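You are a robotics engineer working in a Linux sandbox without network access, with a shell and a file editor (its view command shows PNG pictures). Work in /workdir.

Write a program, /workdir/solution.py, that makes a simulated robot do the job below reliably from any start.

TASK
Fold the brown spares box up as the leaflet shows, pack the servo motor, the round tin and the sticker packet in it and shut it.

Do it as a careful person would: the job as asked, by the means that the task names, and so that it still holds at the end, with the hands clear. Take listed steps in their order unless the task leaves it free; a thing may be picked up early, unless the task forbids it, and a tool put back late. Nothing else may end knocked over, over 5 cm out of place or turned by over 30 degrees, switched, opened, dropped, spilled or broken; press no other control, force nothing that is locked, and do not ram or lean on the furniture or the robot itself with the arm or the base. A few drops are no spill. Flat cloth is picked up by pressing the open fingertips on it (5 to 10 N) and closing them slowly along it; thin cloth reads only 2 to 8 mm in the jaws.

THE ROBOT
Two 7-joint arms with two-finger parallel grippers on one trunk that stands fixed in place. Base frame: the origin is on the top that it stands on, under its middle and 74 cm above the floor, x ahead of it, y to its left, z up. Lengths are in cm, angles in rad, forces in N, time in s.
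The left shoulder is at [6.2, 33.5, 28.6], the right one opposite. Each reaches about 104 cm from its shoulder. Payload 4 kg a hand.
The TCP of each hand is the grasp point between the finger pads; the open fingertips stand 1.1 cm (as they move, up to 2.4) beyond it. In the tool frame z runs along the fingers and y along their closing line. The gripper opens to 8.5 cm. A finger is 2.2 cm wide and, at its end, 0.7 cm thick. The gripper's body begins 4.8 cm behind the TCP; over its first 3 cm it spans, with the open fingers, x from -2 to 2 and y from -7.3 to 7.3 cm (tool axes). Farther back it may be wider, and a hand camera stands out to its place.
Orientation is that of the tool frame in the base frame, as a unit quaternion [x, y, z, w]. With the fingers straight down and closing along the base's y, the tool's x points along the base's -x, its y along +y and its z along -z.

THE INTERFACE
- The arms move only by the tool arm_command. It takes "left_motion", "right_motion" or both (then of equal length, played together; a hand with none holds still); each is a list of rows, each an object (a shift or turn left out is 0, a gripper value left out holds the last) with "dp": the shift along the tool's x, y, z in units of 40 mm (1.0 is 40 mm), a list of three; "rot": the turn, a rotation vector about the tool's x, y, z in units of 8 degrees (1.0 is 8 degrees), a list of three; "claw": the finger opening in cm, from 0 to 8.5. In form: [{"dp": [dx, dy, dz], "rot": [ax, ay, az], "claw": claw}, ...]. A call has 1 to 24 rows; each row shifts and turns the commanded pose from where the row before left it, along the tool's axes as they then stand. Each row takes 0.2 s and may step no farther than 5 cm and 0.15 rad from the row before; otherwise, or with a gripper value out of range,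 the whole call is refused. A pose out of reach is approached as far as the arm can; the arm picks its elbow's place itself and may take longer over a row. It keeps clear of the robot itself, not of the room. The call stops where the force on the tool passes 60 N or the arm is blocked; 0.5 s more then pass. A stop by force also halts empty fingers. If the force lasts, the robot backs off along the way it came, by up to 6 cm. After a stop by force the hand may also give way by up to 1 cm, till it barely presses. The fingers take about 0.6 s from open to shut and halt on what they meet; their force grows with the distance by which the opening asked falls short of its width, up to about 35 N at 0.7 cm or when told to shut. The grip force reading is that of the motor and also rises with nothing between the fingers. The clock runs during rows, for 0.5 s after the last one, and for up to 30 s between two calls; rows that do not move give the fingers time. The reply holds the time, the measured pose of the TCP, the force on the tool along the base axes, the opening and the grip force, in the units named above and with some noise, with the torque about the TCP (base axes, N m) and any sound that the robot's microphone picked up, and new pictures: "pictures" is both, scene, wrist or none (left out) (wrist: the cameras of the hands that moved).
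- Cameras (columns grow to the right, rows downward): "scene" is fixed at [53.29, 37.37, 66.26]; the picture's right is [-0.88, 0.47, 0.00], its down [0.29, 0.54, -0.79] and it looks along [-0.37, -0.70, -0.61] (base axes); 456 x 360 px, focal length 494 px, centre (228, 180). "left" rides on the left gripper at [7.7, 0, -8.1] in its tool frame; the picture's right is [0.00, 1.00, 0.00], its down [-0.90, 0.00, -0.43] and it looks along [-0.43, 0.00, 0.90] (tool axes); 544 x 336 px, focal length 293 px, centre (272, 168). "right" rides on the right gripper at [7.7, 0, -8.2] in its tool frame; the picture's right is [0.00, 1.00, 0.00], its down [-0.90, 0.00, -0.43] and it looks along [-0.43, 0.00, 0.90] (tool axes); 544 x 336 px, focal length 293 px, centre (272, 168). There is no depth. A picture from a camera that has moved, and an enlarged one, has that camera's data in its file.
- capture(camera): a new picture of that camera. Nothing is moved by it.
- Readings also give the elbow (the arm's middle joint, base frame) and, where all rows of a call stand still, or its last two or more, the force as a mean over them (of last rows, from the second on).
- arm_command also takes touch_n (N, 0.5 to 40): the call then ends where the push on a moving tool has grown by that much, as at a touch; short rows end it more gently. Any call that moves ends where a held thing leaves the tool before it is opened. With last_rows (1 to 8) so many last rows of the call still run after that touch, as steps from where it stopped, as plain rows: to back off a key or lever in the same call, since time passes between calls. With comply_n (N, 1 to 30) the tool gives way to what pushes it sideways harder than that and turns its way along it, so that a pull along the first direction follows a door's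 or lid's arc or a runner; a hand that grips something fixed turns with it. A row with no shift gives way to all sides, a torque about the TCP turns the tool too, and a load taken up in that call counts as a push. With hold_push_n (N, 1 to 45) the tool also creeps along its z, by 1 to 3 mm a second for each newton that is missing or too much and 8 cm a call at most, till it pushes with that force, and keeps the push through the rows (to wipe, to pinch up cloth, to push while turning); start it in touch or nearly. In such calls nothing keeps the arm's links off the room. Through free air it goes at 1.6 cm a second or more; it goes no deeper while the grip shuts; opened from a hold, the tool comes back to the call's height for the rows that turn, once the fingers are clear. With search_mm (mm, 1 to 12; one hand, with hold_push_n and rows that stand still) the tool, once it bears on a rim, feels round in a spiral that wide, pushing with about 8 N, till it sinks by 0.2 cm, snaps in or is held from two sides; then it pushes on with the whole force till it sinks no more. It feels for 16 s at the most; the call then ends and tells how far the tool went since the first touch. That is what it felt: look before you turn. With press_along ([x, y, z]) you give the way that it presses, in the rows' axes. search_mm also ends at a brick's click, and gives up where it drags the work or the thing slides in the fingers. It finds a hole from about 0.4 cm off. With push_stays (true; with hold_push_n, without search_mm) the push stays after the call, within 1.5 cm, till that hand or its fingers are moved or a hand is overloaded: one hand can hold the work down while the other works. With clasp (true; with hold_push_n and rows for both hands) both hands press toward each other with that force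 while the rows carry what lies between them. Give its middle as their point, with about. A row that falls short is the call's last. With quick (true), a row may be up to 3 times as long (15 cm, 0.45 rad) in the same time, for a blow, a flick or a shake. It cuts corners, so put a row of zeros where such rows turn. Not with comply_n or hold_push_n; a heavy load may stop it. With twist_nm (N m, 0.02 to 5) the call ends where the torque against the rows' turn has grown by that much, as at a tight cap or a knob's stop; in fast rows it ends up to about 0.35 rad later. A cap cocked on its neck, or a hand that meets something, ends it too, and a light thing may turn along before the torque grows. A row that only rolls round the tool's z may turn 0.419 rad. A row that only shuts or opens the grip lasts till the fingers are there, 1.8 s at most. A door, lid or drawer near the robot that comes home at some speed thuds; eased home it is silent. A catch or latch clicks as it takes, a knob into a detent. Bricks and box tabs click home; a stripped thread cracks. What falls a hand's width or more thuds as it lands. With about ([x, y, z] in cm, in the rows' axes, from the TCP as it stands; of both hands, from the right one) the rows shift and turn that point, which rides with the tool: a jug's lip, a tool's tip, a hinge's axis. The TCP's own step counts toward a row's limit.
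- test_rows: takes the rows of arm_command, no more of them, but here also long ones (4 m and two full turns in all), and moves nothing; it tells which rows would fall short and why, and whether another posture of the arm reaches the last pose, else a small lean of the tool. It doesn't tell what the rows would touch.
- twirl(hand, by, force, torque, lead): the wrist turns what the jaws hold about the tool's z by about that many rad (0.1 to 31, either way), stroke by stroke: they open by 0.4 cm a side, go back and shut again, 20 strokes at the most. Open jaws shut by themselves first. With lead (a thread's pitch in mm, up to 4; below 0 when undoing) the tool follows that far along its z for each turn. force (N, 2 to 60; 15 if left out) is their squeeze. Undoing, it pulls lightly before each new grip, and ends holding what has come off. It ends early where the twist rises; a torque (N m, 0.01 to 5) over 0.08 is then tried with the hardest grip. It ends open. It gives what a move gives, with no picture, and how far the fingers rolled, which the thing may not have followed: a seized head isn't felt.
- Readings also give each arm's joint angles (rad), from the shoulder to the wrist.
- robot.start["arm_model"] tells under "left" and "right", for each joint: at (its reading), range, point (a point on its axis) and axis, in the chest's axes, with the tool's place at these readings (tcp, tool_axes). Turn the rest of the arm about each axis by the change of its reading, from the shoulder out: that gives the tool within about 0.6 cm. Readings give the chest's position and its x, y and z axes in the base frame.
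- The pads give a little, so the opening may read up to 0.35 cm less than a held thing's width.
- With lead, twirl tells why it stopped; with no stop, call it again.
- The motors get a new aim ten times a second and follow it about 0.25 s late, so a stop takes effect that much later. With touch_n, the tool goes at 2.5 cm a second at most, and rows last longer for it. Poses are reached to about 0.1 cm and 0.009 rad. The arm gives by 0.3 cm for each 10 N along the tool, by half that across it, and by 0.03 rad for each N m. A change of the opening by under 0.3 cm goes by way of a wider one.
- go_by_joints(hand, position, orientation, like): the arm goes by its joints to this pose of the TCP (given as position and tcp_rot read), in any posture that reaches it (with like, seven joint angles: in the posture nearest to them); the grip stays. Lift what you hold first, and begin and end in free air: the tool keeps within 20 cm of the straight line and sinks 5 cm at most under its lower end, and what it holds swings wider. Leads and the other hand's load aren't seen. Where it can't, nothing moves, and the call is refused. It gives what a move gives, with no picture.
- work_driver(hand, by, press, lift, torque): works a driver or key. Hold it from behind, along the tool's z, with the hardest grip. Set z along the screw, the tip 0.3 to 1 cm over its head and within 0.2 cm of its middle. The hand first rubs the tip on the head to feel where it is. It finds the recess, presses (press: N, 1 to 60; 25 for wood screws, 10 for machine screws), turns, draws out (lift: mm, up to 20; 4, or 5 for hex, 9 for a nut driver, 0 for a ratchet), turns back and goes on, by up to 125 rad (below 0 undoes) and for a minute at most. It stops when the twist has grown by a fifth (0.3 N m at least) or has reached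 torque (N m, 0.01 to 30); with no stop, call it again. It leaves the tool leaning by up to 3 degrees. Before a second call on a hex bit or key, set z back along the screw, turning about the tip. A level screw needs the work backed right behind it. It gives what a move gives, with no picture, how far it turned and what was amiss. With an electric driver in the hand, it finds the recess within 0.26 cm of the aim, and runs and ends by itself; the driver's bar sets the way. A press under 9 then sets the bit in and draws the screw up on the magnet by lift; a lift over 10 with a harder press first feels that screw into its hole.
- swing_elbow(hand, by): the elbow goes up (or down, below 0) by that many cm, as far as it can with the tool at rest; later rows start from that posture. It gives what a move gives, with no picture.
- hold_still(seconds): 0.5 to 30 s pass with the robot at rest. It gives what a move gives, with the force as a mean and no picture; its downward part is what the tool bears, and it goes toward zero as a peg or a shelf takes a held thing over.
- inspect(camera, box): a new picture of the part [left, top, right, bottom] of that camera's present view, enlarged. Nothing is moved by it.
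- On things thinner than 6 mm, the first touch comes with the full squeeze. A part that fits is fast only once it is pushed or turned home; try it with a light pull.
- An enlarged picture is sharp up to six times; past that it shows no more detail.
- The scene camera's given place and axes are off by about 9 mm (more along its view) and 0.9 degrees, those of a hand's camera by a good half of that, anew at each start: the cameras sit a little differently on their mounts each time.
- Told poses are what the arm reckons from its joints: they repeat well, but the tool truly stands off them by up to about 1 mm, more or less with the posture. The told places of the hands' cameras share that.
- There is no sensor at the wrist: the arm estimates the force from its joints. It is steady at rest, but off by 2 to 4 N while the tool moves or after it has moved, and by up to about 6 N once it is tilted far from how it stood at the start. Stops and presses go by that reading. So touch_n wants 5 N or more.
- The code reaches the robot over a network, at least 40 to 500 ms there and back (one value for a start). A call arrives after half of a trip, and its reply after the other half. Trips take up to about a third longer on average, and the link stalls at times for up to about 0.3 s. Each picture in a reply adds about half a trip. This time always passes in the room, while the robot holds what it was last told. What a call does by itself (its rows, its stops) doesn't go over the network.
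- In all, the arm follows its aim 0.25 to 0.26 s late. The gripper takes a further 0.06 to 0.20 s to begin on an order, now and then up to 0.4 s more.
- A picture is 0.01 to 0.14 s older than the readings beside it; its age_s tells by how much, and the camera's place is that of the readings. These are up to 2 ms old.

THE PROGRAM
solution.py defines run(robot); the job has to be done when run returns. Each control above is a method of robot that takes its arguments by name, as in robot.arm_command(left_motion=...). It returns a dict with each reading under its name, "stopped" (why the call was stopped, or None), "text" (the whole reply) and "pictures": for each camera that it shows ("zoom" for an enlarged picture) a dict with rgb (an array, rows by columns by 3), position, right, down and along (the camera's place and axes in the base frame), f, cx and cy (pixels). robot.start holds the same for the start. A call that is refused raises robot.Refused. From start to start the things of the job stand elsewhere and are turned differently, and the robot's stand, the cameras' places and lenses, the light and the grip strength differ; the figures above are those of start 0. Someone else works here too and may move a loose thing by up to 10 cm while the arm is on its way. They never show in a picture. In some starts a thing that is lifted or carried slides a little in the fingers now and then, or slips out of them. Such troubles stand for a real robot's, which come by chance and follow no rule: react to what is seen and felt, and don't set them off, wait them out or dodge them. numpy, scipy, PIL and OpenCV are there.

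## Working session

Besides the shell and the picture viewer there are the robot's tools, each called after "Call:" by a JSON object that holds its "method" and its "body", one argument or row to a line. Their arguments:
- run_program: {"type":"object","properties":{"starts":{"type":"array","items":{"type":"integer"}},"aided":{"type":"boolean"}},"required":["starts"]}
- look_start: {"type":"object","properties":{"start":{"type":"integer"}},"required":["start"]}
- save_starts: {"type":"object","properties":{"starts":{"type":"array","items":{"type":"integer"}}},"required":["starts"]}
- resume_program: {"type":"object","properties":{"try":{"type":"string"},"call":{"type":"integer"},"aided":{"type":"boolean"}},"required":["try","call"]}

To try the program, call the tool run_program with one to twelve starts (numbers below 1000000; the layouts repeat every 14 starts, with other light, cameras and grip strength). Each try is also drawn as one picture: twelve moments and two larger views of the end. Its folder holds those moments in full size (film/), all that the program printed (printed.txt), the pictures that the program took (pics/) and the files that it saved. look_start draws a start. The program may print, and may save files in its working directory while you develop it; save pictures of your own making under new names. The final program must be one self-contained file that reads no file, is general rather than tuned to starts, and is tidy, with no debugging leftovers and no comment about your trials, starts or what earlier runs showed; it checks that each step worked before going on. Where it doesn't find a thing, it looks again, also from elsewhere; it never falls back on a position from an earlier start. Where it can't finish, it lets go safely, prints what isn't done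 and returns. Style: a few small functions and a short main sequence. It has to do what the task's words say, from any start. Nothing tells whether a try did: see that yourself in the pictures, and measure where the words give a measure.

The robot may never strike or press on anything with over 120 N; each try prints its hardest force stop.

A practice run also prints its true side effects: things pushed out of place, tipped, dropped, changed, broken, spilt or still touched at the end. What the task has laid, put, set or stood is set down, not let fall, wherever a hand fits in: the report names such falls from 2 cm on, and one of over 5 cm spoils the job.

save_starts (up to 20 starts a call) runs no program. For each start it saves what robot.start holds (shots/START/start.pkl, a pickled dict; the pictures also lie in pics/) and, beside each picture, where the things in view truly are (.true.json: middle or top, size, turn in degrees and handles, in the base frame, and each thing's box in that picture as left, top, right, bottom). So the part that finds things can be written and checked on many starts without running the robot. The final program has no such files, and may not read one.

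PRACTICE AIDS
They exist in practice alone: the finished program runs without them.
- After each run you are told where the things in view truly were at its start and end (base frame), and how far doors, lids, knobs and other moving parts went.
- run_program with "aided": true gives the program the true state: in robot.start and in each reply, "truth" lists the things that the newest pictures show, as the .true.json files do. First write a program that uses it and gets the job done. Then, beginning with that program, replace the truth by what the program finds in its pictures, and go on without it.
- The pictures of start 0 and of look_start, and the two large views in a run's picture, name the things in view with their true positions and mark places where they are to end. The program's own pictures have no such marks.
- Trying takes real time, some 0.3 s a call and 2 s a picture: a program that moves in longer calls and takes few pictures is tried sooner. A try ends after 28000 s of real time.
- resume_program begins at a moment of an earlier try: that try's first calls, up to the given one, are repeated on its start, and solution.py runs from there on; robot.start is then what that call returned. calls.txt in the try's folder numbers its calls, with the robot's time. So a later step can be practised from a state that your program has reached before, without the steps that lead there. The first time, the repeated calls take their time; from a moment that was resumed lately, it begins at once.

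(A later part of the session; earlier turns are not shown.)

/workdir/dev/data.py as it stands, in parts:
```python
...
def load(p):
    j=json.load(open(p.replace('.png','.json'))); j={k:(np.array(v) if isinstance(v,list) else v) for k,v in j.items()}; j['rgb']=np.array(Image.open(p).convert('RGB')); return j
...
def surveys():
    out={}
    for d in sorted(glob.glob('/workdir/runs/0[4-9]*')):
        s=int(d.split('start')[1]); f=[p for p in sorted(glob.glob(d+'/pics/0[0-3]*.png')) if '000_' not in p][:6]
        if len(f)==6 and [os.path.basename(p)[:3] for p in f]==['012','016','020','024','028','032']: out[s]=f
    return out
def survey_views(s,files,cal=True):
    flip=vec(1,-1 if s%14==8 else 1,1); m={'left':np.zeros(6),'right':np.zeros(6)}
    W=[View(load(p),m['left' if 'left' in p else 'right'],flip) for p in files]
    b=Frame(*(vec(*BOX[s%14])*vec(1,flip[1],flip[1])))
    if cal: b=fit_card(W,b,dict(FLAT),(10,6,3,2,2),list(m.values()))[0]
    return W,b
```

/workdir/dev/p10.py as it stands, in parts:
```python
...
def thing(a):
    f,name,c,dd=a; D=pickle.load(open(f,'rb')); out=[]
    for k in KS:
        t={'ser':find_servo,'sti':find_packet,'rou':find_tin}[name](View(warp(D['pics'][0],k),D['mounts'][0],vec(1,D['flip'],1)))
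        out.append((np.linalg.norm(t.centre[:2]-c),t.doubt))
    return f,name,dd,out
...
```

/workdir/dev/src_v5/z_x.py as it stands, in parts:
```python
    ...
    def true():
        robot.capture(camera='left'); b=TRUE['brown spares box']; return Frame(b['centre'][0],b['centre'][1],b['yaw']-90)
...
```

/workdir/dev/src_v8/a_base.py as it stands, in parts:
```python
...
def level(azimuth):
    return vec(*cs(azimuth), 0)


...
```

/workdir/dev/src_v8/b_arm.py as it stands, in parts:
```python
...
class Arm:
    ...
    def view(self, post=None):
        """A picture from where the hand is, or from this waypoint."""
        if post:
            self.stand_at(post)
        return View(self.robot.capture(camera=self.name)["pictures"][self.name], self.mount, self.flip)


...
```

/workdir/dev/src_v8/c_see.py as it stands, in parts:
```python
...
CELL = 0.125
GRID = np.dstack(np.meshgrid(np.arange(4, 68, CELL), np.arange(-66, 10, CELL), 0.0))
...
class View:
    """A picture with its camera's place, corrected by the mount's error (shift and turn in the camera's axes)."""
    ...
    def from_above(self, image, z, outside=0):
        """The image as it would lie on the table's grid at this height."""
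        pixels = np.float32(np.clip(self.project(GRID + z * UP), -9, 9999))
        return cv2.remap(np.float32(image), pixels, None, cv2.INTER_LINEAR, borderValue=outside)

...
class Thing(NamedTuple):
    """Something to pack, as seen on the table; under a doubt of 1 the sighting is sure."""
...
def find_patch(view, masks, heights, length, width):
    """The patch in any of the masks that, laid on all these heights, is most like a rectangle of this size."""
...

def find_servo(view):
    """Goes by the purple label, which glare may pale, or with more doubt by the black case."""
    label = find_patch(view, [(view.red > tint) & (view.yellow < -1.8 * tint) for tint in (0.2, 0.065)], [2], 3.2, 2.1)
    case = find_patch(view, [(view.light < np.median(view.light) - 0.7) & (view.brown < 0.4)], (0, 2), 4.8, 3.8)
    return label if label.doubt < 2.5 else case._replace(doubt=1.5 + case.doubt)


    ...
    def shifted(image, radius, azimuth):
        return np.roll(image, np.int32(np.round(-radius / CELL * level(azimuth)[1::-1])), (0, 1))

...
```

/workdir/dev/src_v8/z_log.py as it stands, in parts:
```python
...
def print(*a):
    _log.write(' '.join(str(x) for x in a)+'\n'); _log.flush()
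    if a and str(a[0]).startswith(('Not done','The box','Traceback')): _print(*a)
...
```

View /workdir/pics/m.png

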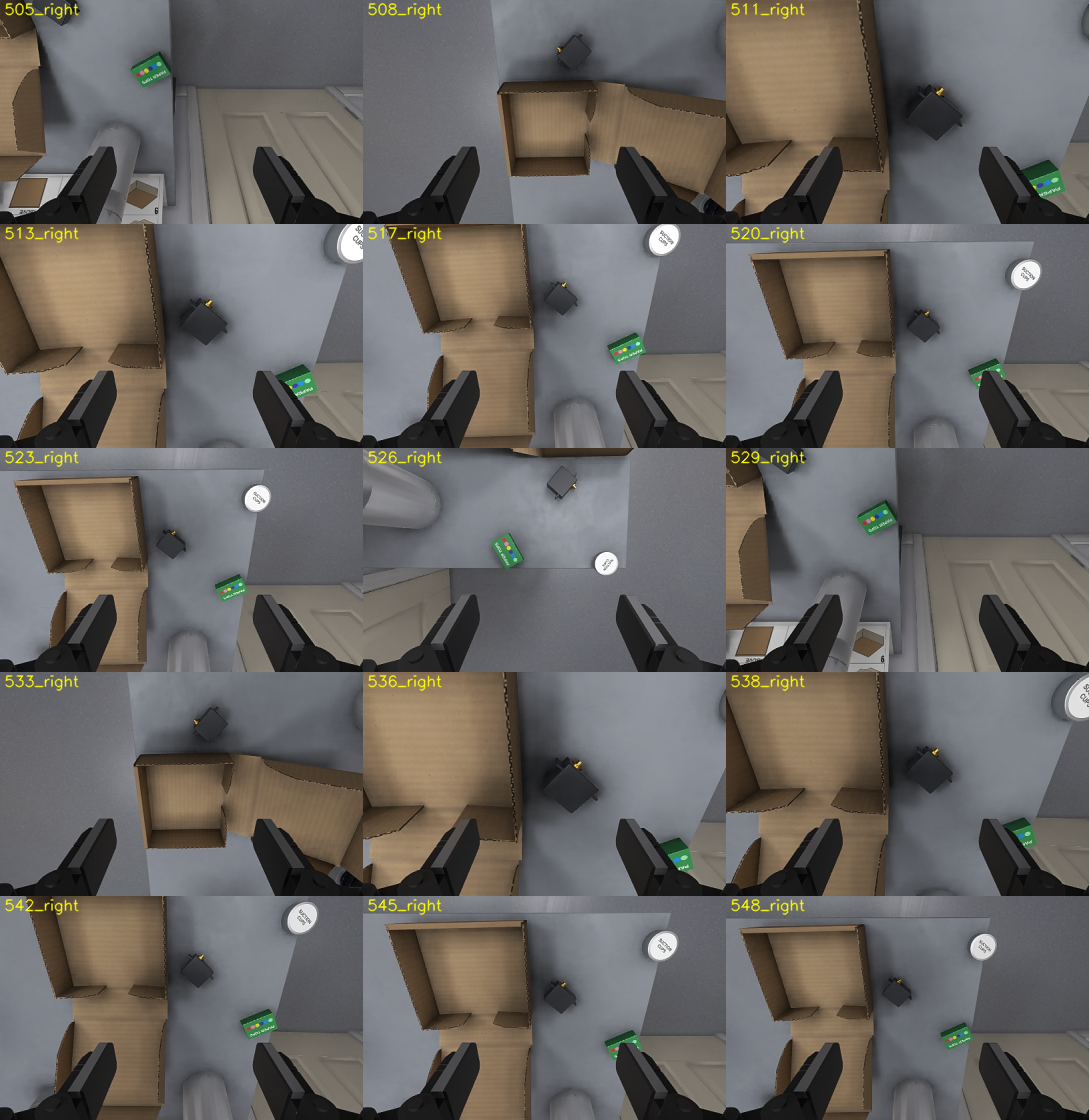

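```bash
cd /workdir; cat > dev/p11.py <<'E'
exec(open('/workdir/dev/data.py').read())
S=surveys(); W,b=survey_views(500,S[500]); m=W[-1].mount; print(m)
fs=[f for f in sorted(glob.glob('runs/083_start500/pics/*_right.png')) if int(os.path.basename(f)[:3])>350][:24]
T=[]
for f in fs:
    v=View(load(f),m); t=find_servo(v); out=''
    for th in (0.55,0.7,0.85,1.0):
        c=find_patch(v,[(v.light<np.median(v.light)-th)&(v.brown<0.4)],(0,2),4.8,3.8); out+=f' | {c.centre[:2]}{c.azimuth%180:.0f} {c.doubt:.1f}'
    print(f[-13:-10],t.centre[:2],f'{t.azimuth%180:.0f} d{t.doubt:.1f}',out)
    im=v.from_above(v.light-np.median(v.light),2,0); i,j=int((-29.9+66)/CELL),int((32.8-4)/CELL)
    T.append(cv2.resize(np.uint8(np.clip((im[i-48:i+48,j-48:j+48]+1.8)*110,0,255)),None,fx=2,fy=2))
cv2.imwrite('pics/m.png',np.vstack([np.hstack(T[k:k+6]) for k in range(0,24,6)]))
E
python3 dev/p11.py; python3 - <<'E'
import json,glob
for t in json.load(open('/workdir/shots/0/pics/000_scene.true.json')) if isinstance(json.load(open('/workdir/shots/0/pics/000_scene.true.json')),list) else []:
    if 'servo' in t['name']: print(t)
E
```

```text
[-0.2  0.1 -0.1 -0.3 -0.2 -0. ]
358 [ 32.5 -41.3] 112 d0.3  | [ 12.1 -29.3]90 30.2 | [ 12.1 -29.3]90 30.2 | [ 12.  -29.3]90 30.1 | [ 12.  -29.2]90 30.0
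378 [60.3  6.3] 53 d7.0  | [6.7 4.2]94 6.4 | [60.3  6.3]53 5.5 | [60.4  6.2]55 5.5 | [60.3  6.3]53 5.6
379 [60.3  6.3] 53 d7.0  | [6.8 4.2]93 6.4 | [60.3  6.3]53 5.5 | [60.4  6.2]56 5.5 | [60.4  6.2]55 5.6
382 [ 32.5 -41.3] 111 d0.3  | [ 33.5 -41.3]90 1.1 | [ 15.9 -63.4]37 5.9 | [ 16.  -63.4]37 5.8 | [ 16.  -63.4]37 5.8
386 [ 32.6 -41.2] 111 d0.3  | [ 32.4 -41.7]21 0.8 | [ 32.5 -41.6]110 0.6 | [ 32.6 -41.6]112 0.3 | [ 20.8 -46.6]174 4.7
393 [ 11.1 -27.6] 36 d23.2  | [ 31.8 -28.2]0 3.2 | [ 11.1 -27.6]36 21.7 | [ 11.1 -27.5]36 21.7 | [ 11.1 -27.5]36 21.6
396 [11.5 -0.3] 139 d21.1  | [ 32.  -29.1]45 2.3 | [11.5 -0.3]139 19.6 | [11.4 -0.3]138 19.5 | [11.4 -0.2]138 19.5
399 [ 10.2 -58.6] 41 d11.6  | [ 33.3 -29. ]92 3.6 | [ 10.2 -58.6]41 10.1 | [ 10.3 -58.9]41 10.4 | [ 10.4 -58.9]41 10.5
402 [ 11.8 -58.8] 49 d15.8  | [ 11.8 -58.8]49 14.4 | [ 11.8 -58.8]49 14.3 | [ 48.8 -58.1]120 13.6 | [  9.4 -56.4]52 5.6
405 [0. 0.] 0 dinf  | [ 19.1 -23.4]160 5.9 | [0. 0.]0 inf | [0. 0.]0 inf | [0. 0.]0 inf
409 [ 33.4 -27.5] 0 d1.9  | [ 33.7 -28.9]2 4.4 | [ 33.4 -27.5]0 0.4 | [57.5  0.7]49 21.7 | [57.5  0.7]49 21.6
412 [ 33.2 -28.8] 0 d9.0  | [ 20.7 -15.7]132 8.4 | [ 33.2 -28.8]0 7.5 | [ 33.9 -28.8]1 5.2 | [ 32.8 -27.2]0 0.5
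414 [ 31.9 -28.8] 0 d6.8  | [ 31.9 -28.8]0 8.6 | [ 31.9 -28.8]0 5.3 | [ 32.9 -28.1]1 2.2 | [ 16.1 -12.6]136 13.4
418 [ 32.4 -28. ] 96 d3.3  | [ 32.2 -28.8]91 4.1 | [ 32.4 -28. ]96 1.8 | [ 8.9 -4.7]141 7.8 | [ 9.3 -4.4]141 8.7
421 [ 33.2 -27.1] 50 d6.9  | [ 35.9 -28.7]2 7.3 | [ 33.2 -27.1]50 5.4 | [10.  -6.2]134 22.9 | [10.  -6.3]134 22.8
424 [ 10.2 -58.5] 42 d11.5  | [ 32.9 -28.9]90 3.4 | [ 10.2 -58.5]42 10.0 | [ 10.3 -58.7]42 10.2 | [ 10.3 -58.7]42 10.4
427 [ 11.9 -58.8] 49 d15.9  | [ 11.9 -58.7]49 14.4 | [ 11.9 -58.8]49 14.4 | [ 49.2 -57.5]115 13.3 | [  9.4 -56.4]51 5.7
430 [0. 0.] 0 dinf  | [ 19.5 -23.6]159 5.5 | [0. 0.]0 inf | [0. 0.]0 inf | [0. 0.]0 inf
433 [ 33.4 -27.6] 0 d1.9  | [ 33.4 -28.9]2 4.0 | [ 33.4 -27.6]0 0.4 | [59.3 -0.5]65 21.4 | [59.4 -0.5]65 21.4
437 [ 32.9 -28.8] 0 d9.3  | [ 20.6 -15.7]132 8.4 | [ 32.9 -28.8]0 7.8 | [ 32.8 -28.8]0 4.4 | [ 32.8 -27.1]0 0.7
439 [ 31.9 -28.8] 0 d7.3  | [ 31.9 -28.8]0 9.0 | [ 31.9 -28.8]0 5.8 | [ 32.6 -28.2]91 2.0 | [ 16.2 -12.8]136 13.1
443 [ 32.6 -29.5] 54 d2.3  | [ 31.3 -28.8]0 5.9 | [ 32.6 -29.5]54 0.8 | [  9.6 -52.2]36 9.0 | [  9.6 -52.3]36 9.0
446 [ 34.5 -28.8] 0 d6.7  | [ 35.3 -28.7]1 6.6 | [ 34.5 -28.8]0 5.2 | [ 11.5 -49.5]45 22.6 | [ 10.8 -50.1]45 21.3
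449 [ 10.1 -58.6] 41 d11.5  | [ 33.2 -28.9]90 3.6 | [ 10.1 -58.6]41 10.0 | [ 10.2 -58.8]41 10.2 | [ 10.2 -58.9]41 10.4
```

View /workdir/pics/m.png

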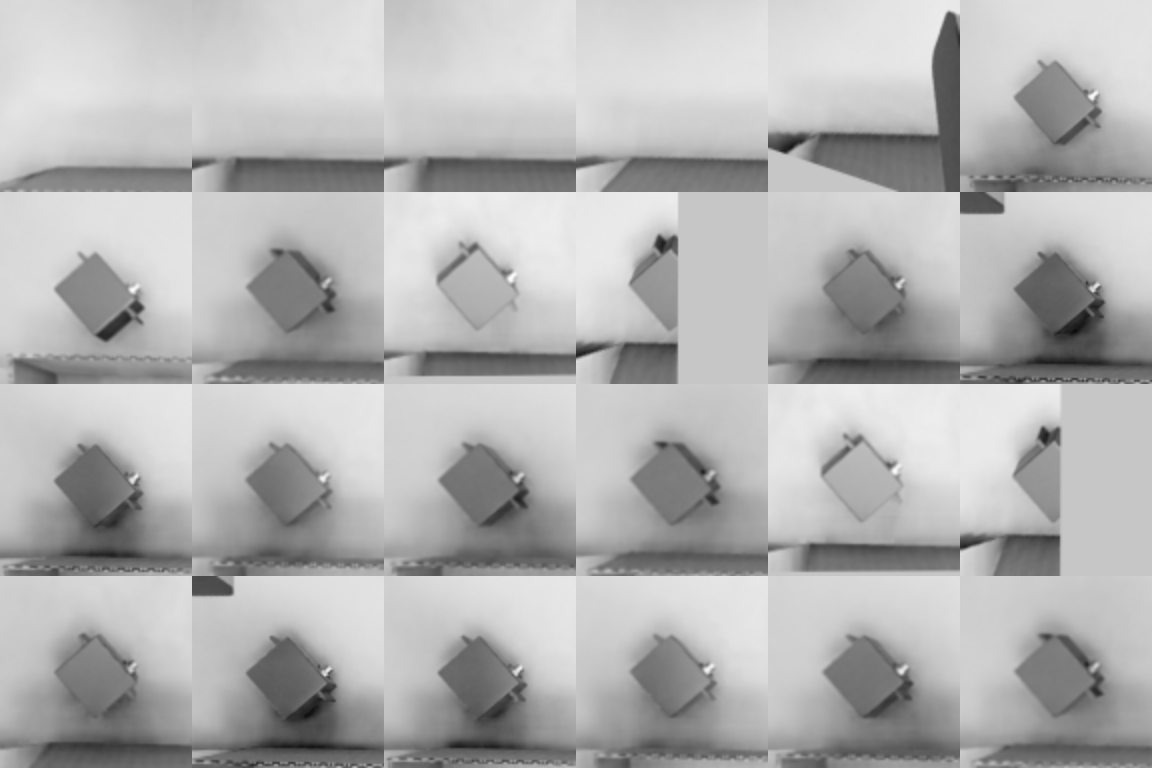

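```bash
cd /workdir; python3 - <<'E'
p='src/c_see.py'; s=open(p).read()
a=s.index('def find_servo(view):')
s=s[:a]+'''def shifted(image, d):
    """An image on the table's grid in which each cell holds what lies this far from it."""
    return np.roll(image, np.int32(np.round(-d[1::-1] / CELL)), (0, 1))


def find_tin(view):
    """Looks for a disc of the tin's size that is paler than what lies all round it."""
    light, pale = (view.from_above(image, 2, np.nan) for image in (view.light, view.pale))
    steps = [np.clip(shifted(pale, 1.6 * out) - shifted(light, 2.4 * out), -0.3, 0.3)
             for out in map(level, range(0, 360, 15))]
    score = cv2.GaussianBlur(np.nan_to_num(np.mean(steps, 0) + np.min(steps, 0)), (0, 0), 1.5)
    return Thing(GRID[np.unravel_index(score.argmax(), score.shape)], 0, (0.22 / max(score.max(), 1e-6)) ** 2)


def find_case(view, size=(4, 3.4)):
    """Looks for the four sharp edges round the servo's bare, dark face."""
    light = view.from_above(view.light, 2, np.nan)
    dark = (view.light < np.median(view.light)) & (np.hypot(view.red, view.yellow) < 0.2)
    plain = cv2.blur(view.from_above(dark, 2), (17, 17)) > 0.9
    things = []
    for azimuth in range(0, 180, 6):
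        edges = []
        for out, along, depth in ((level(azimuth), level(azimuth + 90), size[0]),
                                  (level(azimuth + 90), level(azimuth), size[1])):
            step = np.clip(shifted(light, 0.16 * out) - shifted(light, -0.16 * out), -0.2, 0.2)
            edge = np.abs(np.mean([shifted(step, r * along) for r in (-1.3, -0.45, 0.45, 1.3)], 0))
            edges += [shifted(edge, side * depth / 2 * out) for side in (-1, 1)]
        score = cv2.GaussianBlur(np.nan_to_num(plain * (np.mean(edges, 0) + np.min(edges, 0))), (0, 0), 1)
        doubt = (0.22 / max(score.max(), 1e-6)) ** 2
        things.append(Thing(GRID[np.unravel_index(score.argmax(), score.shape)], azimuth, doubt))
    return min(things, key=lambda thing: thing.doubt)


def find_servo(view):
    """Goes by the purple label, which glare may pale, or else by the case."""
    label = find_patch(view, [(view.red > tint) & (view.yellow < -1.8 * tint) for tint in (0.2, 0.065)], [2], 3.2, 2.1)
    return label if label.doubt < 1 else min(label, find_case(view), key=lambda thing: thing.doubt)
'''
open(p,'w').write(s)
E
cat > dev/p11.py <<'E'
exec(open('/workdir/dev/data.py').read())
S=surveys(); W,b=survey_views(500,S[500]); m=W[-1].mount
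fs=[f for f in sorted(glob.glob('runs/083_start500/pics/*_right.png')) if int(os.path.basename(f)[:3])>380][:18]
for f in fs:
    v=View(load(f),m); out=''
    for size in ((4,3.4),(3.9,3.3),(4,3.6)):
        t0=time.time(); c=find_case(v,size); out+=f' | {c.centre[:2]}{c.azimuth%180:.0f} {c.doubt:.2f}'
    print(f[-13:-10],out,f'{time.time()-t0:.1f}s')
E
python3 dev/p11.py; awk '$1>=335' runs/083_start512/calls.txt | awk '{printf "%s:%s ", $1, substr($4,1,3)}' | cut -c1-700; ls runs/083_start512/pics/*.png | sed 's/.*\///' | tail -16 | tr '\n' ' '
```

```text
382  | [ 13.4 -19.4]150 1.59 | [ 13.4 -19.4]150 1.61 | [ 13.4 -19.4]150 1.59 0.1s
386  | [ 25.6 -45.8]114 1.99 | [ 41.8 -26.5]42 2.12 | [ 25.8 -45.8]114 1.86 0.1s
393  | [ 32.6 -29.8]48 0.88 | [ 32.6 -29.8]48 0.80 | [ 32.6 -29.8]48 0.52 0.2s
396  | [ 32.6 -29.8]48 0.61 | [ 32.6 -29.8]48 0.61 | [ 32.6 -29.8]54 0.48 0.2s
399  | [ 32.5 -29.9]48 1.09 | [ 32.5 -29.9]48 1.03 | [ 32.8 -30. ]138 0.99 0.2s
402  | [ 32.5 -29.9]48 1.21 | [ 32.6 -29.9]48 1.10 | [ 32.6 -29.9]54 1.26 0.2s
405  | [ 22.6 -25.4]36 2.50 | [ 22.6 -25.4]36 2.50 | [ 22.6 -25.5]36 2.69 0.2s
409  | [ 32.5 -29.8]48 1.68 | [59.8  2. ]90 1.52 | [ 32.5 -29.9]48 1.43 0.2s
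412  | [ 32.6 -29.8]48 1.03 | [ 32.6 -29.8]48 0.98 | [ 32.5 -29.8]48 0.74 0.2s
414  | [ 32.5 -29.8]48 1.04 | [ 32.6 -29.8]48 1.01 | [ 32.6 -29.8]48 0.63 0.2s
418  | [ 32.5 -29.8]54 1.34 | [ 32.5 -29.8]54 1.34 | [ 32.6 -29.9]48 0.70 0.2s
421  | [ 32.5 -29.8]54 0.96 | [ 32.5 -29.8]54 0.96 | [ 32.8 -29.9]48 0.63 0.2s
424  | [ 32.5 -29.9]54 1.08 | [ 32.5 -29.9]54 1.08 | [ 32.9 -30. ]138 1.00 0.2s
427  | [ 32.6 -29.9]48 1.27 | [ 32.6 -29.9]48 1.07 | [ 32.6 -29.9]54 1.15 0.2s
430  | [ 23.  -25.5]132 2.50 | [ 22.5 -25.4]36 2.58 | [ 23.  -25.5]132 2.70 0.2s
433  | [ 32.5 -29.8]48 1.75 | [12.2  2.2]90 1.54 | [ 32.5 -29.9]48 1.48 0.2s
437  | [ 32.6 -29.8]48 0.98 | [ 32.6 -29.8]48 0.95 | [ 32.6 -29.8]48 0.74 0.2s
439  | [ 32.5 -29.8]48 1.09 | [ 32.5 -29.8]48 1.05 | [ 32.6 -29.9]48 0.68 0.2s
335:arm 336:arm 337:go_ 338:arm 339:arm 340:arm 341:arm 342:arm 343:arm 344:arm 345:arm 346:arm 347:arm 348:arm 349:arm 350:go_ 351:arm 352:go_ 353:arm 354:cap 355:cap 356:go_ 357:arm 358:arm 359:arm 360:arm 361:arm 362:go_ 363:arm 364:go_ 365:arm 366:cap 367:cap 368:go_ 369:go_ 370:arm 371:arm 372:arm 373:arm 374:arm 375:arm 376:arm 377:arm 378:arm 379:arm 380:arm 381:arm 382:arm 383:arm 384:go_ 385:arm 386:go_ 387:arm 388:cap 389:cap 390:go_ 391:go_ 392:arm 393:arm 394:arm 395:arm 396:arm 397:arm 398:arm 399:arm 400:arm 401:arm 402:arm 403:arm 404:arm 405:arm 406:go_ 407:arm 408:go_ 409:arm 410:cap 411:cap 412:go_ 413:go_ 414:arm 415:arm 416:arm 417:arm 418:arm 419:arm 420:arm 421:arm 422:
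359_right.png 360_left.png 371_right.png 372_left.png 403_right.png 404_left.png 415_right.png 416_left.png 438_right.png 439_left.png 461_right.png 462_left.png 484_right.png 485_left.png 507_right.png 508_left.png 
```

View /workdir/runs/083_start512/film.png

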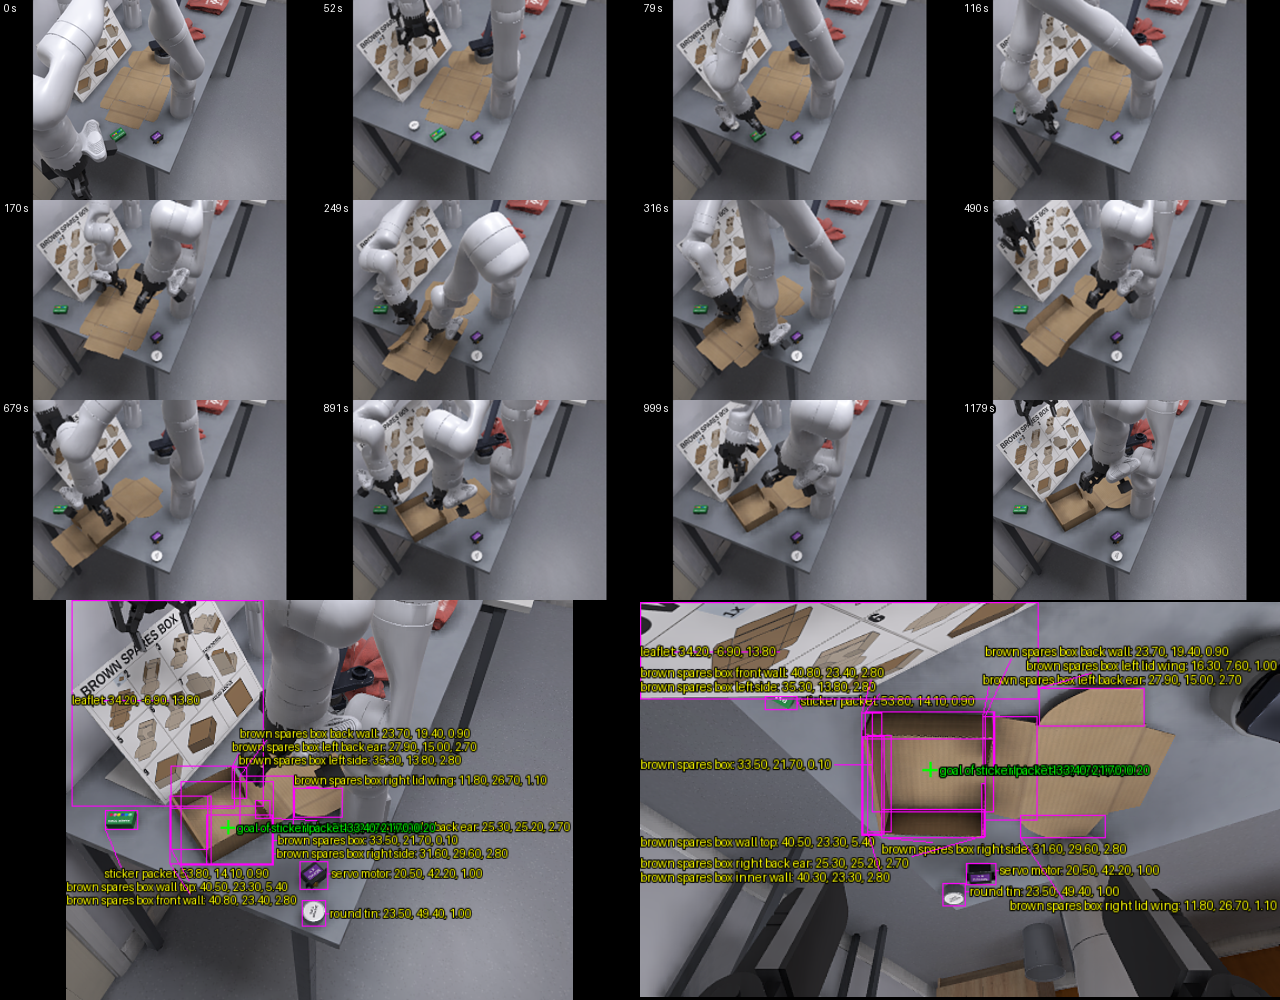

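```bash
cd /workdir && ls && wc -l src/*.py && cat dev/mk.sh && cat src/a_base.py src/b_arm.py
```

```text
__pycache__
dev
log.txt
pics
runs
shots
solution.py
src
start0
  128 src/a_base.py
  174 src/b_arm.py
  316 src/c_see.py
  355 src/d_fold.py
   98 src/e_0room.py
  131 src/e_pack.py
  231 src/f_main.py
   79 src/z_log.py
   31 src/z_trace.py
   27 src/z_x.py
 1570 total
#!/bin/bash
cd /workdir; python3 - "$@" <<'PY'
import sys
open('solution.py','w').write('\n\n\n'.join(open(f).read().strip('\n') for f in sys.argv[1:])+'\n')
PY
python3 -m py_compile solution.py
"""Folds the brown spares box, packs the servo motor, the tin and the sticker packet in it and shuts it.

Lengths are in cm, angles in degrees. The box frame has its origin under the middle of the box's floor,
u toward the front wall, v along that wall and z up. A name's + or - tells its side in v.
The near arm, on whose side the box lies, works at -y; if that is the left arm, all poses are mirrored.
"""
from contextlib import suppress
from itertools import product
from typing import NamedTuple

import cv2
import numpy as np
from scipy.ndimage import gaussian_filter1d, map_coordinates
from scipy.optimize import least_squares
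from scipy.spatial import KDTree
from scipy.spatial.transform import Rotation

U, V, UP = np.eye(3)
FRONT, SIDE, WALL, LID, FLAP = 7.46, 8.09, 5.31, 14.21, 4.65
UPPER_ARM, FOREARM, HAND = 42.08, 31.44, 30.95
FEET = np.array([(6, -33, 0), (0, 0, 0), (6, 33, 0)])  # of the near arm, the trunk and the far arm


class Trouble(Exception):
    """A step cannot be done."""


# ---------------------------------------------------------------- geometry

def vec(*parts):
    return np.array(parts, float)


def cs(angle):
    return np.cos(np.radians(angle)), np.sin(np.radians(angle))


def level(azimuth):
    return vec(*cs(azimuth), 0)


def slope(angle):
    """The direction in the u-z plane that rises by this angle."""
    c, s = cs(angle)
    return vec(c, 0, s)


def azimuth_of(d):
    return np.degrees(np.arctan2(d[1], d[0]))


def turn(axis, angle):
    return Rotation.from_rotvec(np.radians(angle) * axis).as_matrix()


def hand_axes(camera, lean=0, toward=None):
    """Fingers down with the camera at this azimuth, then the wrist leant toward it, or toward another."""
    toward = camera if toward is None else toward
    return turn(level(toward + 90), lean) @ turn(UP, camera) @ np.diag([1.0, -1, -1])


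def axes_from(x, z):
    return np.column_stack([x, np.cross(z, x), z])


class Way(NamedTuple):
    """A waypoint: the TCP's place, the tool's axes and the opening."""
    p: np.ndarray
    R: np.ndarray
    claw: float

    def moved(self, shift):
        return self._replace(p=self.p + shift)

    def wrist(self):
        return self.back(HAND).p

    def back(self, distance):
        return self.moved(-distance * self.R[:, 2])

    def above(self, height):
        return self.moved(UP * max(0, height - self.p[2]))

    def opened(self, claw):
        return self._replace(claw=claw)

    def mirrored(self, flip):
        return Way(self.p * flip, self.R * np.outer(flip, flip), self.claw)


def tip_way(p, R, claw=0, at=(0, 0, 0)):
    """The waypoint that puts a point of the tool, measured from between the fingertips, on p."""
    reach = 5.7 * np.sqrt(1 - (claw / 11.4 - 0.11) ** 2) - 3.305
    return Way(np.asarray(p, float) - R @ (np.asarray(at) + reach * UP), R, claw)


class Frame:
    """Where the box lies on the table."""

    def __init__(self, x, y, azimuth):
        self.pose = vec(x, y, azimuth)
        self.origin, self.azimuth, self.R = vec(x, y, 0), azimuth, turn(UP, azimuth)

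    def point(self, p):
        return self.origin + self.shift(p)

    def shift(self, d):
        return np.asarray(d, float) @ self.R.T

    def local(self, p):
        return (p - self.origin) @ self.R

    def moved(self, d):
        return Frame(*self.point(d)[:2], self.azimuth)

    def toward(self, other, share):
        return Frame(*self.pose + share * (other.pose - self.pose))

    def way(self, p, R, claw=0, at=(0, 0, 0)):
        return tip_way(self.point(p), self.R @ R, claw, at)

    def tcp_way(self, p, R, claw=0):
        return Way(self.point(p), self.R @ R, claw)


ORIGIN = Frame(0, 0, 0)


# ---------------------------------------------------------------- arms

class Arm:
    """One arm with its hand and camera; aim is the pose last commanded."""

    def __init__(self, robot, name, side):
        self.robot, self.name, self.side = robot, name, side
        self.shoulder = vec(6, 33 * side, 28.58)
        self.flip = vec(1, side if name == "left" else -side, 1)
        self.mount = np.zeros(6)
        self.clicks = 0
        self.call("hold_still", seconds=0.5)
        self.aim = self.pose

    def call(self, control, **arguments):
        try:
            reply = getattr(self.robot, control)(**arguments)
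        except self.robot.Refused as refusal:
            raise Trouble(f"a move of the {self.name} arm was refused: {refusal}") from refusal
        self.note(reply)
        return reply

    def note(self, reply):
        axes = Rotation.from_quat(reply[self.name + "_tcp_rot"]).as_matrix()
        self.pose = Way(vec(*reply[self.name + "_position"]), axes, reply[self.name + "_opening"]).mirrored(self.flip)
        self.clicks += reply["text"].count("click")

    def settle(self):
        self.aim = self.pose.opened(self.aim.claw)

    def spare_reach(self, wrists):
        """How much nearer to the shoulder or farther from it the wrist could be."""
        span = np.linalg.norm(wrists - self.shoulder, axis=-1)
        return np.minimum(span - 24.4, UPPER_ARM + FOREARM - 0.2 - span)

    def elbow_up(self, wrists):
        """The upper arm's heading and pitch and the elbow's bend that put the wrist there, in rad."""
        x, y, z = np.moveaxis(wrists - self.shoulder, -1, 0)
        span = np.clip(np.linalg.norm([x, y, z], axis=0), 12, UPPER_ARM + FOREARM - 0.1)
        rise = np.arccos((UPPER_ARM ** 2 + span ** 2 - FOREARM ** 2) / (2 * UPPER_ARM * span))
        elbow = np.arccos((span ** 2 - UPPER_ARM ** 2 - FOREARM ** 2) / (2 * UPPER_ARM * FOREARM))
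        return np.arctan2(y, x), np.arctan2(np.hypot(x, y), z) - rise, elbow

    def upper_arm(self, wrists):
        """The middle of the upper arm."""
        heading, pitch, _ = self.elbow_up(wrists)
        direction = np.sin(pitch) * np.cos(heading), np.sin(pitch) * np.sin(heading), np.cos(pitch)
        return self.shoulder + UPPER_ARM / 2 * np.stack(direction, -1)

    def posture(self, way):
        """The joint angles for a waypoint with the elbow up."""
        heading, pitch, elbow = self.elbow_up(way.wrist())
        forearm = Rotation.from_euler("ZY", [heading, pitch + elbow])
        roll, bend, spin = (forearm.inv() * Rotation.from_matrix(way.R * vec(-1, -1, 1))).as_euler("ZYZ")
        return vec(-self.side * heading, pitch, 0, elbow, self.side * roll, bend, self.side * spin)

    def jump(self, way):
        """Goes by the joints through free air, which also sets the elbow up again."""
        p, R, _ = way.mirrored(self.flip)
        reply = self.call("go_by_joints", hand=self.name, position=p.tolist(),
                          orientation=Rotation.from_matrix(R).as_quat().tolist(), like=self.posture(way).tolist())
        self.settle()
        if reply["stopped"]:
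            raise Trouble(f"the {self.name} arm was {reply['stopped']}")

    def rows(self, ways):
        ways = [way.mirrored(self.flip) for way in (self.aim, *ways)]
        return [{"dp": ((b.p - a.p) @ a.R / 4).tolist(),
                 "rot": (Rotation.from_matrix(a.R.T @ b.R).as_rotvec(degrees=True) / 8).tolist(),
                 "claw": float(np.clip(b.claw, 0, 8.5))} for a, b in zip(ways, ways[1:])]

    def run(self, ways, **options):
        """Sends one row for each waypoint. Returns why the call stopped, or None."""
        reply = self.call("arm_command", **{self.name + "_motion": self.rows(ways)}, **options)
        self.aim = ways[-1]
        if "out of reach" in reply["text"] and np.linalg.norm(self.pose.p - self.aim.p) > 1:
            self.settle()
            raise Trouble(f"a pose is out of the {self.name} arm's reach")
        return reply["stopped"]

    def go(self, *path, step=2.0, swing=0.12, holding=False, **options):
        """Moves through the waypoints. Returns False if a thing being held was lost on the way."""
        ways = subdivide(self.aim, path, step, swing)
        while ways:
            stopped = self.run(ways[:24], **options)
            if not stopped:
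                ways = ways[24:]
                continue
            self.settle()
            if "held thing left" not in stopped:
                raise Trouble(f"a move was {stopped}")
            if holding:
                return False
            row = int(stopped.split("row ")[1].split()[0])
            ways = subdivide(self.aim, ways[row - 1:], 4.5, 0.145)
        return True

    def grip(self, claw, rows=3):
        self.go(*[self.aim.opened(claw)] * rows)
        return self.pose.claw

    def holds_card(self):
        return 0.08 < self.pose.claw < 0.5

    def touch(self, direction, depth, force=6):
        """Feels along a direction. Returns whether it met something."""
        start = self.aim
        ways = subdivide(start, [start.moved(direction * depth)], max(0.25, depth / 23), 0.1)
        stopped = self.run(ways, touch_n=force)
        if stopped:
            self.aim = start.moved(direction * ((self.pose.p - start.p) @ direction))
        return bool(stopped)

    def press(self, force, stay=True, rows=5):
        down = -UP @ self.aim.R * self.flip
        self.go(*[self.aim] * rows, hold_push_n=force, push_stays=stay, press_along=down.tolist())
        self.settle()

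    def rise(self, height=16):
        self.go(self.aim.above(height), step=3)

    def enter(self, way, height=18):
        """From free air to over the waypoint and down on it."""
        self.jump(way.above(height))
        self.go(way.above(height), way, step=3)

    def let_go(self, wider=1.2):
        """Sets down what the hand carries, opens it and draws it back."""
        self.settle()
        if self.aim.claw == 0 and self.pose.claw > 1.5:
            self.touch(-UP, self.pose.p[2] - 1, 5)
        self.grip(min(self.pose.claw + wider, 8.5))
        self.go(self.aim.back(6), self.aim.back(6).above(16))

    def wait(self, seconds):
        self.call("hold_still", seconds=seconds)

    def stand_at(self, post):
        if np.linalg.norm(self.pose.p - post.p) > 1:
            self.jump(post)
            self.grip(8.5)

    def view(self, post=None):
        """A picture from where the hand is, or from this waypoint."""
        if post:
            self.stand_at(post)
        return View(self.robot.capture(camera=self.name)["pictures"][self.name], self.mount, self.flip)


def subdivide(start, path, step, swing, least=1):
    """Waypoints along the path that lie no more than step cm and swing rad apart."""
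    ways = []
    for end in path:
        shift, spin = end.p - start.p, Rotation.from_matrix(start.R.T @ end.R).as_rotvec()
        count = max(least, int(np.ceil(max(np.linalg.norm(shift) / step, np.linalg.norm(spin) / swing))))
        for share in np.arange(1, count + 1) / count:
            R = start.R @ Rotation.from_rotvec(share * spin).as_matrix()
            ways.append(Way(start.p + share * shift, R, end.claw))
        start = end
    return ways


def go_together(arms, ends):
    """Moves both hands in step, each to its waypoint."""
    count = max(len(subdivide(arm.aim, [end], 2, 0.1)) for arm, end in zip(arms, ends))
    motions = {arm.name + "_motion": arm.rows(subdivide(arm.aim, [end], 2, 0.1, count)) for arm, end in zip(arms, ends)}
    reply = arms[0].call("arm_command", **motions)
    for arm, end in zip(arms, ends):
        arm.note(reply)
        arm.aim = arm.pose.opened(end.claw) if reply["stopped"] else end
    if reply["stopped"] and "held thing left" not in reply["stopped"]:
        raise Trouble(f"the arms were {reply['stopped']}")
```

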